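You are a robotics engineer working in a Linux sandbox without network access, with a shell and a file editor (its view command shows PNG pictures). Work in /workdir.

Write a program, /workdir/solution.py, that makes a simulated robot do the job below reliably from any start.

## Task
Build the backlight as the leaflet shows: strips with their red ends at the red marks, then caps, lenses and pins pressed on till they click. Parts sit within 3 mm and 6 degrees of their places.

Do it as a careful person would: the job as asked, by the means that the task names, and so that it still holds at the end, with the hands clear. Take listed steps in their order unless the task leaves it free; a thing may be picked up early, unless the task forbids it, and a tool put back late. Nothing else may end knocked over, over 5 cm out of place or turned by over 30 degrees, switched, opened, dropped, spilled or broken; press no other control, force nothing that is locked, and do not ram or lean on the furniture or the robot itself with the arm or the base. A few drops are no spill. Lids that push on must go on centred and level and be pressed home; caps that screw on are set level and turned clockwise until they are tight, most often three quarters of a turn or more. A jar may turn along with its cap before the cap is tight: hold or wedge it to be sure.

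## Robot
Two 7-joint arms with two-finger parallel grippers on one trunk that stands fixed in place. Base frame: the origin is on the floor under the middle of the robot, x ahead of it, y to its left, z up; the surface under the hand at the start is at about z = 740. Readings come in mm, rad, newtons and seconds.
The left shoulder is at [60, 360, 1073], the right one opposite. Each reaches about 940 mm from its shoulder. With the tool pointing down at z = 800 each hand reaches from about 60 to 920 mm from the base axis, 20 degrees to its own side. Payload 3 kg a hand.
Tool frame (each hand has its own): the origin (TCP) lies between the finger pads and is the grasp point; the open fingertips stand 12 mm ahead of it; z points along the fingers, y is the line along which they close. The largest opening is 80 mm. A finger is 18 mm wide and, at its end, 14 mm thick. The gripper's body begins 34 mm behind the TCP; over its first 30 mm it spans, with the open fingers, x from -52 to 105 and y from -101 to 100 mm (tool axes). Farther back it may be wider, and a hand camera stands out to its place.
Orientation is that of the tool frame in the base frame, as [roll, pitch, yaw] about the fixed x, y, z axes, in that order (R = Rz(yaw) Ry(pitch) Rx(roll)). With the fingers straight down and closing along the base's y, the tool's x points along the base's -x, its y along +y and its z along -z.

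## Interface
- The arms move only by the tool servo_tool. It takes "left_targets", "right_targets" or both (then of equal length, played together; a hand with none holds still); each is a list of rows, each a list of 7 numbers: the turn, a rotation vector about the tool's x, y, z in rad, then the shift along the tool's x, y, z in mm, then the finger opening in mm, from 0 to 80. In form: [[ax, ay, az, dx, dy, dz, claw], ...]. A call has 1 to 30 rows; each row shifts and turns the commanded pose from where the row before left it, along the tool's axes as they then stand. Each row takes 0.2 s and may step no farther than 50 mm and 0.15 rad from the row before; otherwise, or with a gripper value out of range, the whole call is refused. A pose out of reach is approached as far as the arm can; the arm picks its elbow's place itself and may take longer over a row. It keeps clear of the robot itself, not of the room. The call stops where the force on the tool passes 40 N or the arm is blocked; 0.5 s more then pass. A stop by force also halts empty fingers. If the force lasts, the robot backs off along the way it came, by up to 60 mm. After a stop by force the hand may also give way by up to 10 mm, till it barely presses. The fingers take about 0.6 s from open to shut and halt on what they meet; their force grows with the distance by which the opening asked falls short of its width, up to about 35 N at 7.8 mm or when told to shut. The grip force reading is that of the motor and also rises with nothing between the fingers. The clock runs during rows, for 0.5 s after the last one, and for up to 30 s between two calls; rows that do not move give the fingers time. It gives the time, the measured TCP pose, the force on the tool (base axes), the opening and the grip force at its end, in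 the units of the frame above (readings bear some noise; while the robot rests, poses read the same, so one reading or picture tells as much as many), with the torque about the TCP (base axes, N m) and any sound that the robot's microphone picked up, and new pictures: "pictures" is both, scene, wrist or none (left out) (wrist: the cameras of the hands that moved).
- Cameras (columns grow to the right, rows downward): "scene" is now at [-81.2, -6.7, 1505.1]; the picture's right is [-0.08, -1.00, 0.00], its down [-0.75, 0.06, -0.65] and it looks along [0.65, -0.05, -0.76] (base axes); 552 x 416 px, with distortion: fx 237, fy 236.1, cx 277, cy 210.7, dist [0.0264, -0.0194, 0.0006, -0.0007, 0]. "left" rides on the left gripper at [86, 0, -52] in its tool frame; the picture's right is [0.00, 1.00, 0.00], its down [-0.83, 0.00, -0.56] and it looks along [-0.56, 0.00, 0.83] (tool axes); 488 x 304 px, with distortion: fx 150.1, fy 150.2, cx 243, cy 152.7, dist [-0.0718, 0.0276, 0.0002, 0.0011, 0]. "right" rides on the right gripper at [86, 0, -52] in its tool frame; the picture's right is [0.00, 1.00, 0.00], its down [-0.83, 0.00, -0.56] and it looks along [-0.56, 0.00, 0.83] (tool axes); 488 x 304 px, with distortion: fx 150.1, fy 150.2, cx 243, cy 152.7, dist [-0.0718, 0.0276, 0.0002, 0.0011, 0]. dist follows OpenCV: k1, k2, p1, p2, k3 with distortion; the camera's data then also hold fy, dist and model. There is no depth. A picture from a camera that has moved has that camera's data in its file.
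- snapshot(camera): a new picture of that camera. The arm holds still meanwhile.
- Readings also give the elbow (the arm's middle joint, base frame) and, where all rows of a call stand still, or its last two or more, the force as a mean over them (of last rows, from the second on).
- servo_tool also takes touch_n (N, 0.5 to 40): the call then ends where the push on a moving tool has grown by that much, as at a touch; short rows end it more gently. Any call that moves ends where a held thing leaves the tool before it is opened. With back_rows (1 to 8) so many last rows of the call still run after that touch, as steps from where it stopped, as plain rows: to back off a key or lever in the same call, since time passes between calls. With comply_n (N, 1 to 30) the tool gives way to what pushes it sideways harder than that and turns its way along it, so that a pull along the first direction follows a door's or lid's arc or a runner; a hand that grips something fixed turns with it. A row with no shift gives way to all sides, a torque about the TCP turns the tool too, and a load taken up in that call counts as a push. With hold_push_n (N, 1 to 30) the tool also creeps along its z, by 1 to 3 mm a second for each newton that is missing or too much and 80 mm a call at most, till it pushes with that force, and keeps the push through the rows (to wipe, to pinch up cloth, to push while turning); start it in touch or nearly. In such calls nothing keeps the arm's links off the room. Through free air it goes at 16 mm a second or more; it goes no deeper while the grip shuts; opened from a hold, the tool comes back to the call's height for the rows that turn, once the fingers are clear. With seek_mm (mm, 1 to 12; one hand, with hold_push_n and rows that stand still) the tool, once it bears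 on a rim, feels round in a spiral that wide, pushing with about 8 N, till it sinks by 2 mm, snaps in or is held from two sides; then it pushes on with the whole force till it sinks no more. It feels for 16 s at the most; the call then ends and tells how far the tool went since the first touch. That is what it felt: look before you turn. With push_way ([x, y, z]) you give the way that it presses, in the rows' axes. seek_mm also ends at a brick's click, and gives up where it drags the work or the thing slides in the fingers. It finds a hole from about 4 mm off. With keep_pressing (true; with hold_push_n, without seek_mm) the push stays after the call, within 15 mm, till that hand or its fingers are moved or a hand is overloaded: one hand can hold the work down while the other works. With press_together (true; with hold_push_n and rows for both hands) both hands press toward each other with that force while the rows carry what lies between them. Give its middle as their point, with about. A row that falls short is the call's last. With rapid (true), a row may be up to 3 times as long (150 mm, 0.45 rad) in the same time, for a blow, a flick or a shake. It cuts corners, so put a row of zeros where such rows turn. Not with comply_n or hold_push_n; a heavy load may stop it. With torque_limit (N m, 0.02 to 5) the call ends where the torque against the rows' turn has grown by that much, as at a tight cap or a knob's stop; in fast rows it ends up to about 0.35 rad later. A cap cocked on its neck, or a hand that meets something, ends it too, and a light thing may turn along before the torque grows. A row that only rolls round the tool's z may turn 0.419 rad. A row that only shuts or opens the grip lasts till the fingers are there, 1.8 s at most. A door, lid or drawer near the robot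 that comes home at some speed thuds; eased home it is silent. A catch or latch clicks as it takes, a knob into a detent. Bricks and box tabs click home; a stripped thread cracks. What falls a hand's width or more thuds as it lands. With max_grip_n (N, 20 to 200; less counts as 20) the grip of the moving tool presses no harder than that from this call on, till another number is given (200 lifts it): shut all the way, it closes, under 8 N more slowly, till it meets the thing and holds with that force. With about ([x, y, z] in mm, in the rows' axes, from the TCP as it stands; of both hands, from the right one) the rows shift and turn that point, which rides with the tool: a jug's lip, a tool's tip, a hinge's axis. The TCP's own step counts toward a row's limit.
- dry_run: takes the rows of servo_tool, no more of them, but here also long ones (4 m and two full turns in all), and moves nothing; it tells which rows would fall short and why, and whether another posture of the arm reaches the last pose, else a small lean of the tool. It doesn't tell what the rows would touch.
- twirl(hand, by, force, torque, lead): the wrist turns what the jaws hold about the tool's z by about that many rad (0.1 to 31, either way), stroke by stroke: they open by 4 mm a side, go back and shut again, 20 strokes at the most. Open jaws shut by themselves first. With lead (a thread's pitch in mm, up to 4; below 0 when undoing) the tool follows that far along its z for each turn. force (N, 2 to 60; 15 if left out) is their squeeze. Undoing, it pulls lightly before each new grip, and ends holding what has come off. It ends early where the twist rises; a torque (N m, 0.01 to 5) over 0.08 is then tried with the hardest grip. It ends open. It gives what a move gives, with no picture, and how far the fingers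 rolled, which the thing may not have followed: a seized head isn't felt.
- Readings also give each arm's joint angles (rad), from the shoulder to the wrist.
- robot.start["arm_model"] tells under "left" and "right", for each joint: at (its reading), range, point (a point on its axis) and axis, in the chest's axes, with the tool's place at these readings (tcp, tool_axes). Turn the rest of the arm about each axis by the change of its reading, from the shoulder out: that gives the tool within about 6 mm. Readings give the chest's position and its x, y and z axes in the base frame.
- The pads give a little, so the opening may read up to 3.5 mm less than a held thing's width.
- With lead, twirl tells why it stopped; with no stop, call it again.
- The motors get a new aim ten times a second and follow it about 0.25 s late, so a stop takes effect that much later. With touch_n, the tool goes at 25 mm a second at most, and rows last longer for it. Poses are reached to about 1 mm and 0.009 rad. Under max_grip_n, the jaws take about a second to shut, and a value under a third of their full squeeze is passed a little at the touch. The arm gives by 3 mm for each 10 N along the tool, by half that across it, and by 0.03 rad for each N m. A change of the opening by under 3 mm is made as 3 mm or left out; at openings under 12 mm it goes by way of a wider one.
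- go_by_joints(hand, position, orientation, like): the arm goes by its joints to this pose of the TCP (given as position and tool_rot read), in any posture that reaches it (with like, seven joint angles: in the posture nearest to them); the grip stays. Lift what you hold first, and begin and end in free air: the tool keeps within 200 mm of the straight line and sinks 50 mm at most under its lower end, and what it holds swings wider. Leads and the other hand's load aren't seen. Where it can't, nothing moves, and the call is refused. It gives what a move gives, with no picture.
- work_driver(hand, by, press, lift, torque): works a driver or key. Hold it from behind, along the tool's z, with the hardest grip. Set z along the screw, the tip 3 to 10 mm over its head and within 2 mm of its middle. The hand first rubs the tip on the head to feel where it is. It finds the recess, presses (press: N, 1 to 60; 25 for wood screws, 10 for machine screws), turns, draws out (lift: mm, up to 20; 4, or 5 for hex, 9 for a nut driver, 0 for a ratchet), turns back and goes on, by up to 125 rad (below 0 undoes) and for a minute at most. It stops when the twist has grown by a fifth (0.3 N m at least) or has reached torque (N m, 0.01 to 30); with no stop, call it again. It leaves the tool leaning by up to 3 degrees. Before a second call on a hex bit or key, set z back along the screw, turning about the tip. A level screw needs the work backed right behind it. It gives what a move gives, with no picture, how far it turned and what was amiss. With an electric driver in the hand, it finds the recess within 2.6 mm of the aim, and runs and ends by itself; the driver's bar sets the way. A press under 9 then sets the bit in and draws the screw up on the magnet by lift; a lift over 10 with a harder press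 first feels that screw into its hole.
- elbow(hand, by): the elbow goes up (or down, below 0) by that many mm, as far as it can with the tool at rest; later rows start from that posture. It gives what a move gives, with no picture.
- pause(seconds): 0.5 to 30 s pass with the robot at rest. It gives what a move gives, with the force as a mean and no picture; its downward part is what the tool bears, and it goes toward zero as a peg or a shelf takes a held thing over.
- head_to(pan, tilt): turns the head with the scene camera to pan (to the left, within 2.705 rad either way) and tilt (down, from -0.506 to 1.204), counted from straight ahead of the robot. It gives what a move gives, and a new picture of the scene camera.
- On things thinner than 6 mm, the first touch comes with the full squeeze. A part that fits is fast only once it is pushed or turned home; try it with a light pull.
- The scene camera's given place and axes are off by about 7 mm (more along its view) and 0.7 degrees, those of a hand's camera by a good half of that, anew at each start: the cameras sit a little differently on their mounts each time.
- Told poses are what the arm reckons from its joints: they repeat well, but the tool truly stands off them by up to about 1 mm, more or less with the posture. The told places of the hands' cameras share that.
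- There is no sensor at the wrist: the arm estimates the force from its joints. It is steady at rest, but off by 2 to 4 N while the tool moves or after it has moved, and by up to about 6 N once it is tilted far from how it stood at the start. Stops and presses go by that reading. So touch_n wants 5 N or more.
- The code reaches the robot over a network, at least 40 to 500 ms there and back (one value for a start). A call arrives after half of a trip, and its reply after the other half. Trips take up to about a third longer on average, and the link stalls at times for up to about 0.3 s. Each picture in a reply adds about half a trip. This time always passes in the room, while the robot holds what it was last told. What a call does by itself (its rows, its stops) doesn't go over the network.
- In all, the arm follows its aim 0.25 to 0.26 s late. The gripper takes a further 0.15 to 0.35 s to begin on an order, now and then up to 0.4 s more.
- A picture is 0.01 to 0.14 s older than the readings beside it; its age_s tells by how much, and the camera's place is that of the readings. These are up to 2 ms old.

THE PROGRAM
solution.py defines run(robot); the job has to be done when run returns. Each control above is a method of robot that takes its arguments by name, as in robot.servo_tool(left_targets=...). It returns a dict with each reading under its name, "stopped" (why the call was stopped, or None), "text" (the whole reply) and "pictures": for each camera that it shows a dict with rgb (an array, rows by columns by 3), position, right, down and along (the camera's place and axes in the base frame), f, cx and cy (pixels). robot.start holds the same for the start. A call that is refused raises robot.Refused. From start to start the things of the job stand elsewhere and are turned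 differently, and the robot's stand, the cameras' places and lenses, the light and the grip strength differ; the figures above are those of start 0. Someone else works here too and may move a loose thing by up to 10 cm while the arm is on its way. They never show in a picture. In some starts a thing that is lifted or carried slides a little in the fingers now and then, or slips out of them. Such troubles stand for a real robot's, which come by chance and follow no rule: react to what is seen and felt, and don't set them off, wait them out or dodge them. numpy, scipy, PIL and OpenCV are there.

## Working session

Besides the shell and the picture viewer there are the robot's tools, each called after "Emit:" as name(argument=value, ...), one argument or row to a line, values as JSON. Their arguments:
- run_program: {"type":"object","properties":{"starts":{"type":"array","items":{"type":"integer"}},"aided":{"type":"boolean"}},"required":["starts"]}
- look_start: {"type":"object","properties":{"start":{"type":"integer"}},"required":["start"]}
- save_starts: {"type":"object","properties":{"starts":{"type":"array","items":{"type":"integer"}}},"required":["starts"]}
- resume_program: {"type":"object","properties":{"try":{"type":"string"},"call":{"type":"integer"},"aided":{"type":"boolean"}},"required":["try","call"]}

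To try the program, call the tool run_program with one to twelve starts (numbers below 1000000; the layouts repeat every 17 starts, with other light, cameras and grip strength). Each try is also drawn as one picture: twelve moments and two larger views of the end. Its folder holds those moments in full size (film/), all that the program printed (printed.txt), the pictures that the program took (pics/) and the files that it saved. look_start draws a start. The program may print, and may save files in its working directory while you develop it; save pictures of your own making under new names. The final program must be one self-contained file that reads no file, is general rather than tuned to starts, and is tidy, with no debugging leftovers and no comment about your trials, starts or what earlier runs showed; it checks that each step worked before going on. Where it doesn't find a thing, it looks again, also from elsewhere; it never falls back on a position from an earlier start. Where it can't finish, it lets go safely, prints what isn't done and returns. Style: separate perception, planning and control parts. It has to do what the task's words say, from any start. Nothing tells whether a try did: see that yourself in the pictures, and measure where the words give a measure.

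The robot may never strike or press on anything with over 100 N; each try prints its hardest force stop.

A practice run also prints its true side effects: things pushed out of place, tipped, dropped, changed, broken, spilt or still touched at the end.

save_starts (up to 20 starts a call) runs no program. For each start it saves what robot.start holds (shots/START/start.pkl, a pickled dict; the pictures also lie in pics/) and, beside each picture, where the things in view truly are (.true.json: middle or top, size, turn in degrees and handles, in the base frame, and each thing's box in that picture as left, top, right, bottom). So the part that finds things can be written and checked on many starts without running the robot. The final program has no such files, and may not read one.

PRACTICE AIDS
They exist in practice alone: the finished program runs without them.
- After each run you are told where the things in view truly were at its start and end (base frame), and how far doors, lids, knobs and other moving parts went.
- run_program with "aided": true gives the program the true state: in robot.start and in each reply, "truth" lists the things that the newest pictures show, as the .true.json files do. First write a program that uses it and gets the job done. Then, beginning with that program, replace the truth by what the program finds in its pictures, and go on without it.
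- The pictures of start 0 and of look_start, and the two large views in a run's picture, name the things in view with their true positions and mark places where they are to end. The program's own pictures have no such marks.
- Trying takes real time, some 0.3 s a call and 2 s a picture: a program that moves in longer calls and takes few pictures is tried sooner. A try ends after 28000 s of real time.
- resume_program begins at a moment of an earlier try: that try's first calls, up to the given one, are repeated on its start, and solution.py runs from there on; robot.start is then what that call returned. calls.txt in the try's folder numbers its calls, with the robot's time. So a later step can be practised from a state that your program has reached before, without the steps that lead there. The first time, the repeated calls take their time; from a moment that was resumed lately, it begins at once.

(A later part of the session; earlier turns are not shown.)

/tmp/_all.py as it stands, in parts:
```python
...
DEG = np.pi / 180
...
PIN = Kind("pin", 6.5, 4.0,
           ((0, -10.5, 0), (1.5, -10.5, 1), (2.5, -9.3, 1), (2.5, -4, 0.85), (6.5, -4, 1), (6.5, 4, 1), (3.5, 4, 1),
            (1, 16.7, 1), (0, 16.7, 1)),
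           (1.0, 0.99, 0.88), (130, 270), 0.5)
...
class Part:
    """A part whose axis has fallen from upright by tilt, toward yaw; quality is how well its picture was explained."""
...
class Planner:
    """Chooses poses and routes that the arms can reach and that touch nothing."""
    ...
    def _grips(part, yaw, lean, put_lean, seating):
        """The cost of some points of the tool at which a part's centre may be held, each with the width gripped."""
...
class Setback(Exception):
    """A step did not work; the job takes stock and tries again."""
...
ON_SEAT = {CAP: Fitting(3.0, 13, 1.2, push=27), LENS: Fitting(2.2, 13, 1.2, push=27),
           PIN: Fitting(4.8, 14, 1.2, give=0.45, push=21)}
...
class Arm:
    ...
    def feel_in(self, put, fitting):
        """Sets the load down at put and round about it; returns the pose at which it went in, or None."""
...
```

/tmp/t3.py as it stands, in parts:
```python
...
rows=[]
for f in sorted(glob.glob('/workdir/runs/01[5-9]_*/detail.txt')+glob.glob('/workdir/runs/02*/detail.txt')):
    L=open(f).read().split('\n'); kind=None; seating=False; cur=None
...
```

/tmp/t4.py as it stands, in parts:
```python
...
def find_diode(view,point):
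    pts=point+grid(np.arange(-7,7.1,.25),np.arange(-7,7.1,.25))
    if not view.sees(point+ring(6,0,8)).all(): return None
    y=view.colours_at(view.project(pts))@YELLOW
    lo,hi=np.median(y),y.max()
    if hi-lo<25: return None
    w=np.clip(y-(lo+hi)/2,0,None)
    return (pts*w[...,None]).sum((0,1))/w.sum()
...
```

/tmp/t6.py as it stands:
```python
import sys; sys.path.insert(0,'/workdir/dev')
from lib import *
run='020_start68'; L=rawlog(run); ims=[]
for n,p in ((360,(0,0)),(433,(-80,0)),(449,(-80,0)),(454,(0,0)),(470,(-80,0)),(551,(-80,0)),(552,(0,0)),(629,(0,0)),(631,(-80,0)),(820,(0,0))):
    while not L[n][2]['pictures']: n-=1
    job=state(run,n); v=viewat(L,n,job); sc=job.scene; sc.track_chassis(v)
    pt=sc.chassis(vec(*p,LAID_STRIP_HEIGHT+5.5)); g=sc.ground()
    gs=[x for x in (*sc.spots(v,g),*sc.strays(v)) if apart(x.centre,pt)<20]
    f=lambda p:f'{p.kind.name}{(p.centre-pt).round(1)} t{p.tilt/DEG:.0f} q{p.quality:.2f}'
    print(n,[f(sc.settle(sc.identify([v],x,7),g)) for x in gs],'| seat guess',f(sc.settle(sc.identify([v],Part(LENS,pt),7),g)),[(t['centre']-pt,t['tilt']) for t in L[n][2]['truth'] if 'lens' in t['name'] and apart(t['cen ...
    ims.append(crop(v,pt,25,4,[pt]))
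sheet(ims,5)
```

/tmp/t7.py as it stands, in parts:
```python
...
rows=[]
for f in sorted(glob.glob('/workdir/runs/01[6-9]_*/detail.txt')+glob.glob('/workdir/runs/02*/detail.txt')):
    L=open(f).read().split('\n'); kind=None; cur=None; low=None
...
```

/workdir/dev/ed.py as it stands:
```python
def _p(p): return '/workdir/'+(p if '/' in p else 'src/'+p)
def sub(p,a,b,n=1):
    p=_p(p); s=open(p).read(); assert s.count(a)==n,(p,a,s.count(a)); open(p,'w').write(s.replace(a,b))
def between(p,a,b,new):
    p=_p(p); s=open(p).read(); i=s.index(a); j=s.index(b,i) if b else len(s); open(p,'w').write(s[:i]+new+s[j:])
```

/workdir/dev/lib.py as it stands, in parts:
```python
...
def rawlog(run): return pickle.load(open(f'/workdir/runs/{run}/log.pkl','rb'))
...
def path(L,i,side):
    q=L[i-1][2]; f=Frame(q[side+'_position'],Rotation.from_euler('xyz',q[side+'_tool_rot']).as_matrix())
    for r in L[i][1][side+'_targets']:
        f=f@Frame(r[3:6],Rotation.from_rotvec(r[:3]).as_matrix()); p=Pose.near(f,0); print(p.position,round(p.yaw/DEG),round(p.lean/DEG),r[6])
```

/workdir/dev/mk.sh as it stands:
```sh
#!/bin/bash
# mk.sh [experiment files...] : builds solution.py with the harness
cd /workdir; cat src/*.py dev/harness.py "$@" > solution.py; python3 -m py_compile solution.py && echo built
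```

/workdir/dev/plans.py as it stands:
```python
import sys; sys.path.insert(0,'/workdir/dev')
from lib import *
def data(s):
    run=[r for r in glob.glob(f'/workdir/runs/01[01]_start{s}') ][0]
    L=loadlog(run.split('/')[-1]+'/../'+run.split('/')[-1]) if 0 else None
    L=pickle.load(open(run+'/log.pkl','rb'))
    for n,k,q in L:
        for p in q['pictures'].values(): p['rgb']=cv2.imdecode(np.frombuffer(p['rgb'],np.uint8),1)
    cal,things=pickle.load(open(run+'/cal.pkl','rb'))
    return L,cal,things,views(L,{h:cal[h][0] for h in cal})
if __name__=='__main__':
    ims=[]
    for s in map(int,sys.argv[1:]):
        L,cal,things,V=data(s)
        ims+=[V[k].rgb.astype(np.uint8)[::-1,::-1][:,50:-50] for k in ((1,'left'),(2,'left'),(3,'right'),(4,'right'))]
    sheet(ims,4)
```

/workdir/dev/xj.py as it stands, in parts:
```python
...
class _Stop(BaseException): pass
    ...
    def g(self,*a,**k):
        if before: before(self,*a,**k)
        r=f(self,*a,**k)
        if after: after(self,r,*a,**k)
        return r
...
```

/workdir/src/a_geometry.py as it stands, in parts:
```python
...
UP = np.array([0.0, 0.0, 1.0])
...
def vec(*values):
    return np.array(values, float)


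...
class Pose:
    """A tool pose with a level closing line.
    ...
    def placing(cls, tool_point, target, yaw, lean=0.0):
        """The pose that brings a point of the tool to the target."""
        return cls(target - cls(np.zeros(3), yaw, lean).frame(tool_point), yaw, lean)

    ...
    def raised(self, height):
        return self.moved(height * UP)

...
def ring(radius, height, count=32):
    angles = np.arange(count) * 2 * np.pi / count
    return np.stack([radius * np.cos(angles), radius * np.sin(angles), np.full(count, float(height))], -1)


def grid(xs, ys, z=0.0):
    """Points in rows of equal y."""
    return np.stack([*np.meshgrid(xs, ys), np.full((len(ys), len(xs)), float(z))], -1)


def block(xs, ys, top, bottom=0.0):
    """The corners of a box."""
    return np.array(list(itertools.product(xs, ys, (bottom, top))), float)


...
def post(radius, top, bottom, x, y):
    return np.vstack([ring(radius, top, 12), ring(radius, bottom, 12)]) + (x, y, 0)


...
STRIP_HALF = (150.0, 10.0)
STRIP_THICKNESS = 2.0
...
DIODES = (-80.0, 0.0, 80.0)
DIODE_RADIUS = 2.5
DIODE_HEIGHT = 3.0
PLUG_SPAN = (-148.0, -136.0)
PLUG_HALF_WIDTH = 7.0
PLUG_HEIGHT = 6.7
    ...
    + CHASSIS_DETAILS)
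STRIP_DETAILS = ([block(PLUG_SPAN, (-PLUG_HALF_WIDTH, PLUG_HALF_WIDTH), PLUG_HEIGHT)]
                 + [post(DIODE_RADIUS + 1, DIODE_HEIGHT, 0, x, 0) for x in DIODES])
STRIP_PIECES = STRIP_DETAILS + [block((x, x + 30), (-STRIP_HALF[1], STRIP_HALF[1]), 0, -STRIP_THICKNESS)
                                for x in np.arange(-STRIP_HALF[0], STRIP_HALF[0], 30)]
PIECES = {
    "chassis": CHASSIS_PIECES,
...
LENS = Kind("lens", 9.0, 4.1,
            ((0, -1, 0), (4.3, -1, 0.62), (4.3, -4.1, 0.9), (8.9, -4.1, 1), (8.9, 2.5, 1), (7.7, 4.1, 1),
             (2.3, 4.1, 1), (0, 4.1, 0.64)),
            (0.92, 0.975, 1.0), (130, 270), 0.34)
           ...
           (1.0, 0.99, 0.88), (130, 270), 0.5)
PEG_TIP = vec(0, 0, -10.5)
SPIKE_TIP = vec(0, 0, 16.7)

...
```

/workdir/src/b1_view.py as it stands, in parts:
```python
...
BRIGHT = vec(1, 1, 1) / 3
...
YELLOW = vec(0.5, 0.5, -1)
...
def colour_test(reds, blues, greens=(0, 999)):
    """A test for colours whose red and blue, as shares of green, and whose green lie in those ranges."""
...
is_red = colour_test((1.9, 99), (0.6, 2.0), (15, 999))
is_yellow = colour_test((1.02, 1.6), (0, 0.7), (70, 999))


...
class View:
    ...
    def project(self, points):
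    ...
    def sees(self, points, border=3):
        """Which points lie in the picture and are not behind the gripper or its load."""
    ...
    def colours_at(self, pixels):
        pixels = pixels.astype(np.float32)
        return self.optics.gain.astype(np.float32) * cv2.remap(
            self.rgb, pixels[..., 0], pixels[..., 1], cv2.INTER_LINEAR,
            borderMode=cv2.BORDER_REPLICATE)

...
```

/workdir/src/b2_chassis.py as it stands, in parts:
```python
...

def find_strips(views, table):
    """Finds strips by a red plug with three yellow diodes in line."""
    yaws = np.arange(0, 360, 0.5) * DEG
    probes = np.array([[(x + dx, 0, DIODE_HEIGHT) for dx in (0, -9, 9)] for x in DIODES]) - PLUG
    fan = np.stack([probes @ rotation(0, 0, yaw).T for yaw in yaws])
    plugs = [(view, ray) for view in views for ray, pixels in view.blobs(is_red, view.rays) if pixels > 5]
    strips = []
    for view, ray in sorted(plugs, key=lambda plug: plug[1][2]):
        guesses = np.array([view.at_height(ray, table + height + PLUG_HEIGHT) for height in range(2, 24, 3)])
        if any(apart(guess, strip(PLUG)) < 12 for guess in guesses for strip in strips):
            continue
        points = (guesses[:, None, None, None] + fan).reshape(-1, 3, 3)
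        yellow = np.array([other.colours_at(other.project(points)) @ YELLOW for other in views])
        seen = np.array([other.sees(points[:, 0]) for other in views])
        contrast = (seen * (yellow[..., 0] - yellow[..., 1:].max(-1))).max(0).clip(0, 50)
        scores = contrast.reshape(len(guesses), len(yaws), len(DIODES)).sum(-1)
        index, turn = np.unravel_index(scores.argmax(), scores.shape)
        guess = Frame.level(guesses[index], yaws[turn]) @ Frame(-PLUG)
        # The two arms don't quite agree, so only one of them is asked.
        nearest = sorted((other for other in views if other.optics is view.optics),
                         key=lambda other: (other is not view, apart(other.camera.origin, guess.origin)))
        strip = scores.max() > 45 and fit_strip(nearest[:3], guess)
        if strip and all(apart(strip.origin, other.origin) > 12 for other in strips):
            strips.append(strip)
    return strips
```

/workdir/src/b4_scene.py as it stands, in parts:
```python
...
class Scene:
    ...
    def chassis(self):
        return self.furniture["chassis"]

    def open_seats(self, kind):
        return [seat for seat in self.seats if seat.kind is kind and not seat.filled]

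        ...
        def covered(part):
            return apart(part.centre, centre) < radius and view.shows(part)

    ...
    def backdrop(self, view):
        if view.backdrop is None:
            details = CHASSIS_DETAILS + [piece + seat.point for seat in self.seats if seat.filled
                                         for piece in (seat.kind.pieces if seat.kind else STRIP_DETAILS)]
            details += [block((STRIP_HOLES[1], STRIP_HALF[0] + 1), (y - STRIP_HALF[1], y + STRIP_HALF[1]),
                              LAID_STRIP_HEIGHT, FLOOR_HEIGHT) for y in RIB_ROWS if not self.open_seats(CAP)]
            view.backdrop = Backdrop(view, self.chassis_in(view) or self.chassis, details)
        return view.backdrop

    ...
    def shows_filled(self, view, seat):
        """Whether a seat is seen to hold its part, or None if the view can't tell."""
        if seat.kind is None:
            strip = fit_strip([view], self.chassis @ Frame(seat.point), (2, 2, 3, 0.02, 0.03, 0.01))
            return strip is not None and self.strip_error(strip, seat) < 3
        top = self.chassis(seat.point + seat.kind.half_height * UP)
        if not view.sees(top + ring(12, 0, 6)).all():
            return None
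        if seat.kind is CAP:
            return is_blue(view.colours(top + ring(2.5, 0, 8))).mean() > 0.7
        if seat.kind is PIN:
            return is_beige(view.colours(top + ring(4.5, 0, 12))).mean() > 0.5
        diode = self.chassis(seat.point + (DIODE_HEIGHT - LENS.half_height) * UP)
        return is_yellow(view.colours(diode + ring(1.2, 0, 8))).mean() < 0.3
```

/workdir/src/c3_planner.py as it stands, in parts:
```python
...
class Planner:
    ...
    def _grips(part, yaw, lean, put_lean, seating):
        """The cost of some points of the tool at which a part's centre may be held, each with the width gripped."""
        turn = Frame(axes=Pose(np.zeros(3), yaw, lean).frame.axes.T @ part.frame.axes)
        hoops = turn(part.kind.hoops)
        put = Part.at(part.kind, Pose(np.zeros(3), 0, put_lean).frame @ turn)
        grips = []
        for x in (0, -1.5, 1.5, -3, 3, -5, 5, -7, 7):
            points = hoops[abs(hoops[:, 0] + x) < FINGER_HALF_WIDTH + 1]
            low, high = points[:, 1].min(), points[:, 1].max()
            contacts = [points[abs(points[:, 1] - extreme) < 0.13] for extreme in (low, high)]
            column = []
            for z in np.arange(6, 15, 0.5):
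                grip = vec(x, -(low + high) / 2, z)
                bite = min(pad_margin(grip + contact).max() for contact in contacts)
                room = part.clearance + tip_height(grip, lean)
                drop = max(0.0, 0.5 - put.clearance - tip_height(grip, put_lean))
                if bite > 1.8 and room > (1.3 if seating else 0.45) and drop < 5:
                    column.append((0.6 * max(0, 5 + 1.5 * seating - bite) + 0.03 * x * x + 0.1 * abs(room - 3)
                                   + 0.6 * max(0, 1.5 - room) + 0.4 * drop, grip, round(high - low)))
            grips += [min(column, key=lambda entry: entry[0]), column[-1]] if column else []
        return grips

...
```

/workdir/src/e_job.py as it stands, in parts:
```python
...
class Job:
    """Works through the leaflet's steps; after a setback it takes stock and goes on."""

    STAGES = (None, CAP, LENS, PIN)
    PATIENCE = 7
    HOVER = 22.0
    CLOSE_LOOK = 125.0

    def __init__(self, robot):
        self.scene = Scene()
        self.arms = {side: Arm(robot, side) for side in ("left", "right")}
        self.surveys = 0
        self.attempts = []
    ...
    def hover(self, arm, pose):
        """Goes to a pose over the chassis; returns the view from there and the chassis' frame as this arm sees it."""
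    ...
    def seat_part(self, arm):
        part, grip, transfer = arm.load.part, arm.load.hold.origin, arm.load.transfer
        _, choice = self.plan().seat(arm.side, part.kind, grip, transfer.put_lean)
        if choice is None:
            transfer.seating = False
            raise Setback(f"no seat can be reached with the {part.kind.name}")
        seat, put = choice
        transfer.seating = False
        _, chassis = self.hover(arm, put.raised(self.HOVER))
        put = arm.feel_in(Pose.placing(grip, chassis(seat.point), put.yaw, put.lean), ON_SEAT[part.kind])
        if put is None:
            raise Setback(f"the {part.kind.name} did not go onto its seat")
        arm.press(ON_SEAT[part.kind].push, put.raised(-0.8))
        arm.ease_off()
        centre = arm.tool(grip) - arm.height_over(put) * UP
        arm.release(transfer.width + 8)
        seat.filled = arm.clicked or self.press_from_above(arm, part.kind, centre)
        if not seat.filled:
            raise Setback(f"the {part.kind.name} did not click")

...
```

```bash
cd /workdir; cp -r src bak/src_020; grep -n 'STRIP_DETAILS\|is_yellow\|spare' src/*.py | cut -c1-140; python3 - <<'E'
import sys; sys.path.insert(0,'/workdir/dev')
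from ed import *
sub('src/a_geometry.py','''STRIP_DETAILS = ([block(PLUG_SPAN, (-PLUG_HALF_WIDTH, PLUG_HALF_WIDTH), PLUG_HEIGHT)]
                 + [post(DIODE_RADIUS + 1, DIODE_HEIGHT, 0, x, 0) for x in DIODES])
STRIP_PIECES = STRIP_DETAILS + [block((x, x + 30), (-STRIP_HALF[1], STRIP_HALF[1]), 0, -STRIP_THICKNESS)
                                for x in np.arange(-STRIP_HALF[0], STRIP_HALF[0], 30)]
''','''PLUG_PIECE = block(PLUG_SPAN, (-PLUG_HALF_WIDTH, PLUG_HALF_WIDTH), PLUG_HEIGHT)
DIODE_PIECE = post(DIODE_RADIUS + 1, DIODE_HEIGHT, 0, 0, 0)
STRIP_PIECES = ([PLUG_PIECE] + [DIODE_PIECE + (x, 0, 0) for x in DIODES]
                + [block((x, x + 30), (-STRIP_HALF[1], STRIP_HALF[1]), 0, -STRIP_THICKNESS)
                   for x in np.arange(-STRIP_HALF[0], STRIP_HALF[0], 30)])
''')
sub('src/a_geometry.py','''PEG_TIP = vec(0, 0, -10.5)
''','''DIODE_IN_LENS = vec(0, 0, DIODE_HEIGHT - LENS.half_height)
PEG_TIP = vec(0, 0, -10.5)
''')
sub('src/b1_view.py','''is_yellow = colour_test((1.02, 1.6), (0, 0.7), (70, 999))
''','')
sub('src/b2_chassis.py','''def find_strips(views, table):''','''def find_diode(view, point):
    """The middle of the bare diode near a point, or None if it is covered."""
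    steps = np.arange(-6, 6.1, 0.25)
    points = point + grid(steps, steps)
    colours = view.colours_at(view.project(points))
    yellow = colours @ YELLOW
    if (yellow / (colours @ BRIGHT + 20)).max() < 0.2:
        return None
    weights = (yellow - (np.median(yellow) + yellow.max()) / 2).clip(0)
    return np.tensordot(weights, points, 2) / weights.sum()


def find_strips(views, table):''')
sub('src/b4_scene.py','''                                         for piece in (seat.kind.pieces if seat.kind else STRIP_DETAILS)]
''','''                                         for piece in (seat.kind.pieces if seat.kind else [PLUG_PIECE])]
            details += [DIODE_PIECE + seat.point - LENS.half_height * UP
                        for seat in self.open_seats(LENS) if not self.shows_filled(view, seat)]
''')
sub('src/b4_scene.py','''        diode = self.chassis(seat.point + (DIODE_HEIGHT - LENS.half_height) * UP)
        return is_yellow(view.colours(diode + ring(1.2, 0, 8))).mean() < 0.3
''','''        return find_diode(view, self.chassis(seat.point + DIODE_IN_LENS)) is None

    @staticmethod
    def locate(view, chassis, seat):
        """Where a seat is, or None if it is covered; strips have some play, so a lens goes by its diode."""
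        diode = chassis(seat.point + DIODE_IN_LENS)
        if seat.kind is not LENS or not view.sees(diode + ring(6, 0, 8)).all():
            return chassis(seat.point)
        seen = find_diode(view, diode)
        return None if seen is None else seen - DIODE_IN_LENS
''')
sub('src/e_job.py','''        _, chassis = self.hover(arm, put.raised(self.HOVER))
        put = arm.feel_in(Pose.placing(grip, chassis(seat.point), put.yaw, put.lean), ON_SEAT[part.kind])
''','''        place = self.scene.locate(*self.hover(arm, put.raised(self.HOVER)), seat)
        if place is None:
            raise Setback(f"the seat of the {seat} is covered")
        put = arm.feel_in(Pose.placing(grip, place, put.yaw, put.lean), ON_SEAT[part.kind])
''')
sub('src/e_job.py','PATIENCE = 7','PATIENCE = 11')
sub('src/c3_planner.py','''                    column.append((0.6 * max(0, 5 + 1.5 * seating - bite) + 0.03 * x * x + 0.1 * abs(room - 3)
                                   + 0.6 * max(0, 1.5 - room) + 0.4 * drop, grip, round(high - low)))
''','''                    cost = (0.6 * max(0, 5 + 1.5 * seating - bite) + 1.5 * max(0, 3 - bite) + 0.03 * x * x
                            + 0.1 * abs(room - 3) + 0.6 * max(0, 1.5 - room) + 0.4 * drop)
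                    column.append((cost, grip, round(high - low)))
''')
E
python3 /tmp/t6.py; cat src/c2_relief.py
```

```text
src/a_geometry.py:221:STRIP_DETAILS = ([block(PLUG_SPAN, (-PLUG_HALF_WIDTH, PLUG_HALF_WIDTH), PLUG_HEIGHT)]
src/a_geometry.py:223:STRIP_PIECES = STRIP_DETAILS + [block((x, x + 30), (-STRIP_HALF[1], STRIP_HALF[1]), 0, -STRIP_THICKNESS)
src/b1_view.py:38:is_yellow = colour_test((1.02, 1.6), (0, 0.7), (70, 999))
src/b4_scene.py:202:                                         for piece in (seat.kind.pieces if seat.kind else STRIP_DETAILS)]
src/b4_scene.py:282:        return is_yellow(view.colours(diode + ring(1.2, 0, 8))).mean() < 0.3
src/c3_planner.py:7:    hold is the thing's frame in the tool's; spare is how much deeper than pick
src/c3_planner.py:17:    spare: float = 0.0
src/c3_planner.py:138:                for offset, spare in itertools.product((0, -18, 18, -45, 45, -64, 64, -100, 100, 125), (0, 1.5, 3)):
src/c3_planner.py:139:                    tool = Pose(vec(offset, 0, 7.5 + spare), turn, lean)
src/c3_planner.py:140:                    yield (abs(lean) * 7 + abs(offset) / 30 + spare ** 2 * (0.6 + abs(offset) / 60),
src/c3_planner.py:141:                           tool.frame.inverse(), 2 * STRIP_HALF[1], spare)
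src/c3_planner.py:142:            for spare in (0, 2):
src/c3_planner.py:143:                tool = Pose.placing(FINGER_TIP * UP, vec(PLUG[0], 0, 1 + spare + FINGER_HALF_WIDTH * abs(np.sin(lean))
src/c3_planner.py:145:                yield (abs(lean) * 14 + 6 + spare, tool.frame.inverse(),
src/c3_planner.py:146:                       2 * PLUG_HALF_WIDTH if across else PLUG_SPAN[1] - PLUG_SPAN[0], spare)
src/c3_planner.py:155:        _, choice = cheapest([(cost + gap_cost, (side, hold, width, width + 2 * gap, spare))
src/c3_planner.py:156:                              for side in self.arms for cost, hold, width, spare in self._strip_grips()
src/c3_planner.py:160:        side, hold, width, opening, spare = choice
src/c3_planner.py:162:        return Transfer(side, pick, hold, width, opening, pick.lean, spare=spare)
src/d_arm.py:184:        if self.lower(transfer.pick, transfer.spare) > 2:
360 ['lens[-1.5 -1.6 -1.4] t0 q0.85'] | seat guess lens[ 0.1 -0.9  1.6] t0 q0.84 []
433 ['lens[7.9 2.5 6.5] t90 q0.85'] | seat guess lens[6.1 2.  3.5] t90 q0.85 [(array([-0.32,  1.92, -1.  ]), 8)]
449 ['lens[ 0.3  1.6 -1.4] t0 q0.85'] | seat guess lens[ 0.3  1.6 -1.4] t0 q0.86 [(array([-0.62,  2.03, -1.  ]), 8)]
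454 ['lens[-2.1 -1.  -1.4] t0 q0.88'] | seat guess lens[-2.2 -0.9 -1.4] t0 q0.88 []
470 ['lens[ 0.2  1.9 -1.4] t0 q0.88'] | seat guess lens[-0.9  1.1  1.6] t0 q0.91 [(array([ 0.16,  1.78, -1.  ]), 8)]
551 ['lens[-2.6 -1.3 -1.4] t0 q0.89'] | seat guess lens[-2.7 -1.4 -1.4] t0 q0.88 [(array([-3.19, -1.82, -1.  ]), 12)]
552 ['lens[-0.7 -0.4 -1.4] t0 q0.87'] | seat guess lens[-0.7 -0.4 -1.4] t0 q0.88 []
629 ['lens[-1.4 -0.9 -1.4] t0 q0.88'] | seat guess lens[-1.4 -0.8 -1.4] t0 q0.87 []
631 ['lens[-3.2 -2.9 -1.4] t0 q0.85'] | seat guess lens[-1.6 -2.4  1.6] t0 q0.82 [(array([-3.39, -1.93, -1.  ]), 12)]
820 [] | seat guess lens[  8.8 -17.8   4.3] t75 q0.00 []


def skin(low, high, spacing):
    """Points on the surface of a box."""
    axes = [np.linspace(a, b, int(np.ceil((b - a) / spacing)) + 1) for a, b in zip(low, high)]
    points = np.stack(np.meshgrid(*axes), -1).reshape(-1, 3)
    return points[((points == low) | (points == high)).any(1)]


@functools.lru_cache
def finger_points(opening):
    return np.vstack([skin(low, high, 2.0 if high[2] > 0 else 4.0) for low, high in finger_boxes(opening)])


BODY_POINTS = np.vstack(
    [skin(*PALM_BOX, 7.0), skin((-52, -22, -70), (-32, 22, -44.5), 6.0)]
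    + [np.linspace((x, -23, z), (x, 23, z), 8) for a, b in zip(CAMERA_PROFILE, CAMERA_PROFILE[1:])
       for x, z in np.linspace(a, b, 6)]
    + [ring(62, z, 24) for z in range(-100, -300, -20)])


def tip_height(grip, lean):
    """How far the lowest corner of the fingertips lies above a point of the tool."""
    return (grip[2] - FINGER_TIP) * np.cos(lean) + grip[0] * np.sin(lean) - FINGER_HALF_WIDTH * abs(np.sin(lean))


def pad_margin(points):
    """How far inside the pads' rim points of the tool lie."""
    return np.minimum(FINGER_HALF_WIDTH - abs(points[:, 0]), FINGER_TIP - points[:, 2])


def crowding(relief, pose, opening, width=None):
    """0 where the gripper has plenty of room, more where it has less, infinite where it would touch.

    With width, the fingers must also be free to shut that far.
    """
    tool = pose.frame
    body = tool(BODY_POINTS)
    below = relief.under(body, 7)
    if (body[:, 2] - below >= np.where(below > relief.table + 1, 5, 2)).all() and (
            width is None or relief.clears(tool(finger_points(width + 2)), 0, 0.4)):
        fingers = tool(finger_points(opening))
        for penalty, room in ((0.0, 5), (1.0, 3), (2.5, 2), (5.0, 1)):
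            if relief.clears(fingers, room, 0.4):
                return penalty
    return np.inf


def cheapest(candidates, further_cost):
    """The best of some (cost, item) pairs, where further_cost(item) is slow and never negative."""
    best = (np.inf, None)
    for cost, item in sorted(candidates, key=lambda pair: pair[0]):
        if cost >= best[0]:
            break
        best = min(best, (cost + further_cost(item), item), key=lambda pair: pair[0])
    return best
```

```bash
cd /workdir; cat > /tmp/t9.py <<'E'
import sys; sys.path.insert(0,'/workdir/dev')
from lib import *
import os,collections
for run in sorted(os.listdir('/workdir/runs')):
    if not run.startswith(('019','020')): continue
    L=rawlog(run); print(run,dict(collections.Counter(str(q.get('heard')) for n,k,q in L if q.get('heard'))))
p=Part(PIN,vec(600,0,746.5),0.0,np.pi/2)
for a in ((0,-50*DEG,40*DEG),(np.pi,35*DEG,-50*DEG)): print(sorted(Planner._grips(p,*a,False),key=lambda g:g[0])[:3])
p=Part(LENS,vec(600,0,749),0.0,np.pi/2)
for a in ((0,-50*DEG,35*DEG),(np.pi,35*DEG,-50*DEG)): print(sorted(Planner._grips(p,*a,False),key=lambda g:g[0])[:2])
E
python3 /tmp/t9.py; dev/mk.sh dev/xj.py; awk 'length>120' src/*.py
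```

```text
019_start54 {'snap': 17}
019_start67 {'snap': 17}
020_start52 {'snap': 17}
020_start53 {'snap': 17}
020_start55 {'snap': 17}
020_start57 {'snap': 17}
020_start58 {'snap': 17}
020_start59 {'snap': 17}
020_start61 {'snap': 17}
020_start63 {'snap': 17}
020_start64 {'snap': 17}
020_start65 {'snap': 17}
020_start66 {'snap': 17}
020_start68 {'snap': 17}
[(np.float64(2.676535099498447), array([-3. , -0. , 11.5]), 13), (np.float64(2.6869363730675646), array([-1.5, -0. , 12.5]), 13), (np.float64(3.7273252187807526), array([-1.5, -0. , 13.5]), 13)]
[(np.float64(2.469439035987293), array([ 0., -0., 12.]), 13), (np.float64(2.6248319185669913), array([ 1.5, -0. , 11. ]), 13), (np.float64(2.679567628284505), array([-1.5, -0. , 12. ]), 13)]
[(np.float64(1.7351558158002294), array([-1.5, -0. ,  9.5]), 18), (np.float64(1.7728198110854774), array([ 0., -0., 11.]), 18)]
[(np.float64(1.9533355351392827), array([-1.5, -0. , 10. ]), 18), (np.float64(2.01533599010861), array([ 0., -0.,  9.]), 18)]
built
```

```bash
cd /workdir; python3 - <<'E'
import sys; sys.path.insert(0,'/workdir/dev')
from ed import *
sub('src/c3_planner.py','''                    cost = (0.6 * max(0, 5 + 1.5 * seating - bite) + 1.5 * max(0, 3 - bite) + 0.03 * x * x
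                            + 0.1 * abs(room - 3) + 0.6 * max(0, 1.5 - room) + 0.4 * drop)
''','''                    cost = (0.6 * max(0, 5 + 1.5 * seating - bite) + max(0, 3.5 - bite) + 0.03 * x * x
                            + 0.1 * abs(room - 3) + 0.6 * max(0, 1.5 - room) + 0.4 * drop + max(0, drop - 3.8))
''')
E
sed -i 's/^for run in sorted.*/for run in []:/' /tmp/t9.py; python3 /tmp/t9.py; dev/mk.sh dev/xj.py; awk 'length>120' src/*.py
```

```text
[(np.float64(2.765120925081648), array([-1.5, -0. , 12. ]), 13), (np.float64(3.1465670526671), array([-3. , -0. , 12.5]), 13), (np.float64(3.872175520427795), array([-1.5, -0. , 13.5]), 13)]
[(np.float64(2.584699773425748), array([ 0. , -0. , 11.5]), 13), (np.float64(2.9606741946813147), array([-1.5, -0. , 12. ]), 13), (np.float64(3.1963009416279107), array([ 1.5, -0. , 11.5]), 13)]
[(np.float64(1.7351558158002294), array([-1.5, -0. ,  9.5]), 18), (np.float64(1.8591072824821557), array([ 0., -0., 11.]), 18)]
[(np.float64(1.9533355351392827), array([-1.5, -0. , 10. ]), 18), (np.float64(2.1740869939384355), array([ 0., -0., 10.]), 18)]
built
```

Emit:
run_program(
  starts=[70,78],
  aided=true,
)

```text
start 70: the program ran to its end; ended at 863 s after 438 calls; force stops 0; side effects: none; picture: runs/021_start70/film.png
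truly, at the start (base frame, mm): backlight chassis middle [694.0, -14.0, 750.0], turned 89.0 degrees; diode strip middle [673.0, -222.0, 762.0], turned 0.0 degrees; diode strip middle [673.0, -272.0, 762.0], turned 0.0 degrees; diode strip middle [673.0, -322.0, 762.0], turned 0.0 degrees; retaining cap middle [663.0, -364.0, 757.0], turned 111.0 degrees; retaining cap middle [681.0, -462.0, 745.0], turned 157.0 degrees; retaining cap middle [622.0, -399.0, 757.0], turned -72.0 degrees; retaining cap middle [704.0, -488.0, 745.0], turned -65.0 degrees; diode lens middle [701.0, 312.0, 756.0], turned -90.0 degrees; diode lens middle [733.0, 276.0, 756.0], turned 81.0 degrees; diode lens middle [701.0, 228.0, 756.0], turned -90.0 degrees; diode lens middle [689.0, 358.0, 744.0], turned 71.0 degrees; diode lens middle [655.0, 270.0, 756.0], turned -90.0 degrees; diode lens middle [655.0, 228.0, 756.0], turned -90.0 degrees; support pin middle [742.0, 398.0, 746.0], turned 33.0 degrees; support pin middle [536.0, 212.0, 746.0], turned 177.0 degrees
truly, at the end (base frame, mm): backlight chassis middle [694.0, -12.0, 750.0], turned 89.0 degrees; diode strip middle [634.0, -11.0, 755.0], turned 89.0 degrees; diode strip middle [694.0, -13.0, 755.0], turned 89.0 degrees; diode strip middle [755.0, -13.0, 755.0], turned 89.0 degrees; retaining cap middle [697.0, 123.0, 759.0], turned -38.0 degrees; retaining cap middle [632.0, -129.0, 759.0], turned -64.0 degrees; retaining cap middle [637.0, 124.0, 759.0], turned 116.0 degrees; retaining cap middle [757.0, 122.0, 759.0], turned 161.0 degrees; retaining cap middle [752.0, -131.0, 759.0], turned 107.0 degrees; retaining cap middle [692.0, -130.0, 759.0], turned 130.0 degrees; diode lens middle [693.0, -93.0, 757.0], turned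 28.0 degrees; diode lens middle [634.0, -11.0, 757.0], turned 23.0 degrees; diode lens middle [694.0, -13.0, 757.0], turned -18.0 degrees; diode lens middle [755.0, -13.0, 757.0], turned -90.0 degrees; diode lens middle [696.0, 67.0, 757.0], turned 81.0 degrees; diode lens middle [633.0, -91.0, 757.0], turned -90.0 degrees
[438|863] The backlight is built.
[438|863] wall 2164 calls 438

start 78: the program ran to its end; ended at 731 s after 385 calls; force stops 0; side effects: none; picture: runs/021_start78/film.png
truly, at the start (base frame, mm): backlight chassis middle [654.0, 39.0, 750.0], turned -27.0 degrees; diode strip middle [694.0, -176.0, 762.0], turned -1.0 degrees; diode strip middle [693.0, -226.0, 762.0], turned -1.0 degrees; diode strip middle [691.0, -276.0, 762.0], turned -1.0 degrees; retaining cap middle [694.0, -368.0, 745.0], turned 104.0 degrees; retaining cap middle [708.0, -432.0, 745.0], turned -139.0 degrees; diode lens middle [639.0, 487.0, 744.0], turned 137.0 degrees; diode lens middle [759.0, 346.0, 756.0], turned 160.0 degrees; diode lens middle [775.0, 272.0, 756.0], turned -89.0 degrees; diode lens middle [747.0, 473.0, 744.0], turned 90.0 degrees; diode lens middle [728.0, 313.0, 756.0], turned -89.0 degrees; diode lens middle [729.0, 271.0, 756.0], turned -89.0 degrees; diode lens middle [664.0, 400.0, 744.0], turned -175.0 degrees; diode lens middle [633.0, 343.0, 756.0], turned 168.0 degrees; diode lens middle [683.0, 271.0, 756.0], turned -89.0 degrees; support pin middle [659.0, 438.0, 746.0], turned 110.0 degrees
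truly, at the end (base frame, mm): backlight chassis middle [654.0, 38.0, 750.0], turned -27.0 degrees; diode strip middle [681.0, 92.0, 755.0], turned -27.0 degrees; diode strip middle [654.0, 38.0, 755.0], turned -27.0 degrees; diode strip middle [625.0, -14.0, 755.0], turned -27.0 degrees; retaining cap middle [775.0, -22.0, 759.0], turned -99.0 degrees; retaining cap middle [748.0, -76.0, 759.0], turned 103.0 degrees; retaining cap middle [521.0, 37.0, 759.0], turned -53.0 degrees; retaining cap middle [575.0, 144.0, 759.0], turned 90.0 degrees; retaining cap middle [548.0, 91.0, 759.0], turned 158.0 degrees; retaining cap middle [801.0, 31.0, 759.0], turned 146.0 degrees; diode lens middle [583.0, 74.0, 757.0], turned 47.0 degrees; diode lens middle [697.0, -50.0, 757.0], turned 160.0 degrees; diode lens middle [654.0, 38.0, 757.0], turned -164.0 degrees; diode lens middle [553.0, 22.0, 757.0], turned 15.0 degrees; diode lens middle [726.0, 2.0, 757.0], turned -149.0 degrees; diode lens middle [752.0, 56.0, 757.0], turned -89.0 degrees
[385|731] The backlight is built.
[385|731] wall 1908 calls 385
```

```bash
cd /workdir; sed -i "s#glob.glob('/workdir/runs/01\[5-9\]_\*/detail.txt')+glob.glob('/workdir/runs/02\*/detail.txt')#glob.glob('/workdir/runs/02[1-9]*/detail.txt')#" /tmp/t3.py;  sed -i "s#glob.glob('/workdir/runs/01\[6-9\]_\*/detail.txt')+glob.glob('/workdir/runs/02\*/detail.txt')#glob.glob('/workdir/runs/02[1-9]*/detail.txt')#" /tmp/t7.py; cp /tmp/t3.py dev/lensstat.py; cp /tmp/t7.py dev/gripstat.py; python3 dev/lensstat.py; python3 dev/gripstat.py; echo; grep -h -A3 'put lean \(40\|-50\|41\)' runs/021_*/detail.txt | grep 'lower' | cut -c1-140
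```

```text
18
-0.6 [1, 0, 0]
0.4 [1, 0, 0]
0.6 [2, 0, 0]
0.8 [4, 1, 0]
1.0 [4, 0, 0]
1.4 [4, 0, 0]
1.6 [1, 0, 0]
021_start70 272 1.9 1.7  4@1.8 9@1.7 11@1.7 15@1.7 19@1.6 22@-0.1!
021_start70 287 1.6 1.4  4@1.6 5@1.4 7@0.4!
021_start70 314 1.5 1.4  6@1.5 9@1.4 12@1.4 15@1.4 18@1.3 21@1.1 21@-0.4!
021_start78 217 1.8 1.5  3@1.7 7@1.6 10@1.6 13@1.5 16@1.5 20@1.4 22@1.4 24@0.4!
021_start78 270 1.5 1.4  4@1.4 9@1.6 13@1.6 17@1.5 21@1.5 26@1.4 29@0.2!
021_start78 306 1.0 0.9 above 4@0.9 9@0.9 13@0.9 17@0.8 20@0.7 24@0.7 29@0.6
{('None', False): [6, 0], ('cap', False): [12, 0], ('cap', True): [2, 0], ('lens', False): [18, 0], ('pin', True): [4, 0], ('pin', False): [4, 0], ('lens', True): [2, 0]}
2178 361 11.2 [-1.6, -0.0, 11.2] -45 -0.5 41 90 746.5  | 2170 413 11.3 [-1.5, 0.0, 11.3] -50 -0.4 40 90 746.7  | 2170 365 11.5 [-1.3, -0.0, 11.5] -50 -0.5 40 90 746.7  | 2178 333 11.5 [-2.4, 0.0, 12.1] -50 0.8 40 90 746.6  | 
[179|380.5]   lower right (685,-551,755.7 y60 l-50) over -0.5 xy [0.2 0.5] yaw 0.1 F [-3.6  1.   0.7]  CLICK
[191|406.0]   lower right (685,-551,755.3 y60 l-50) over -0.7 xy [0.  0.1] yaw -0.25 F [-2.1  1.2  0.3]  CLICK
[369|736.6]   lower right (600,244,767.7 y0 l40) over -0.6 xy [ 0.1 -0.3] yaw -0.29 F [-2.  -1.7  5.8]  
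[417|825.6]   lower left (610,255,767.7 y-90 l40) over -0.4 xy [-0.2  0.5] yaw 0.05 F [-0.1 -1.8 -0.5]  
[288|548.3]   lower left (563,429,755.2 y-75 l-50) over -0.2 xy [-0.2 -0.3] yaw 0.07 F [-2.5 -4.2  2.5]  CLICK
[298|571.9]   lower left (562,434,755.2 y-75 l-50) over -0.0 xy [-0.4 -0.3] yaw 0.12 F [-0.6 -2.4  1.5]  CLICK
[336|641.3]   lower left (633,347,767.6 y-75 l40) over -0.2 xy [0.6 0.9] yaw 0.33 F [-0.8  0.5  5.7]  
[364|695.5]   lower left (632,345,767.6 y-75 l41) over -0.4 xy [ 0.4 -0.2] yaw -0.09 F [0.  0.4 2.7]  
```

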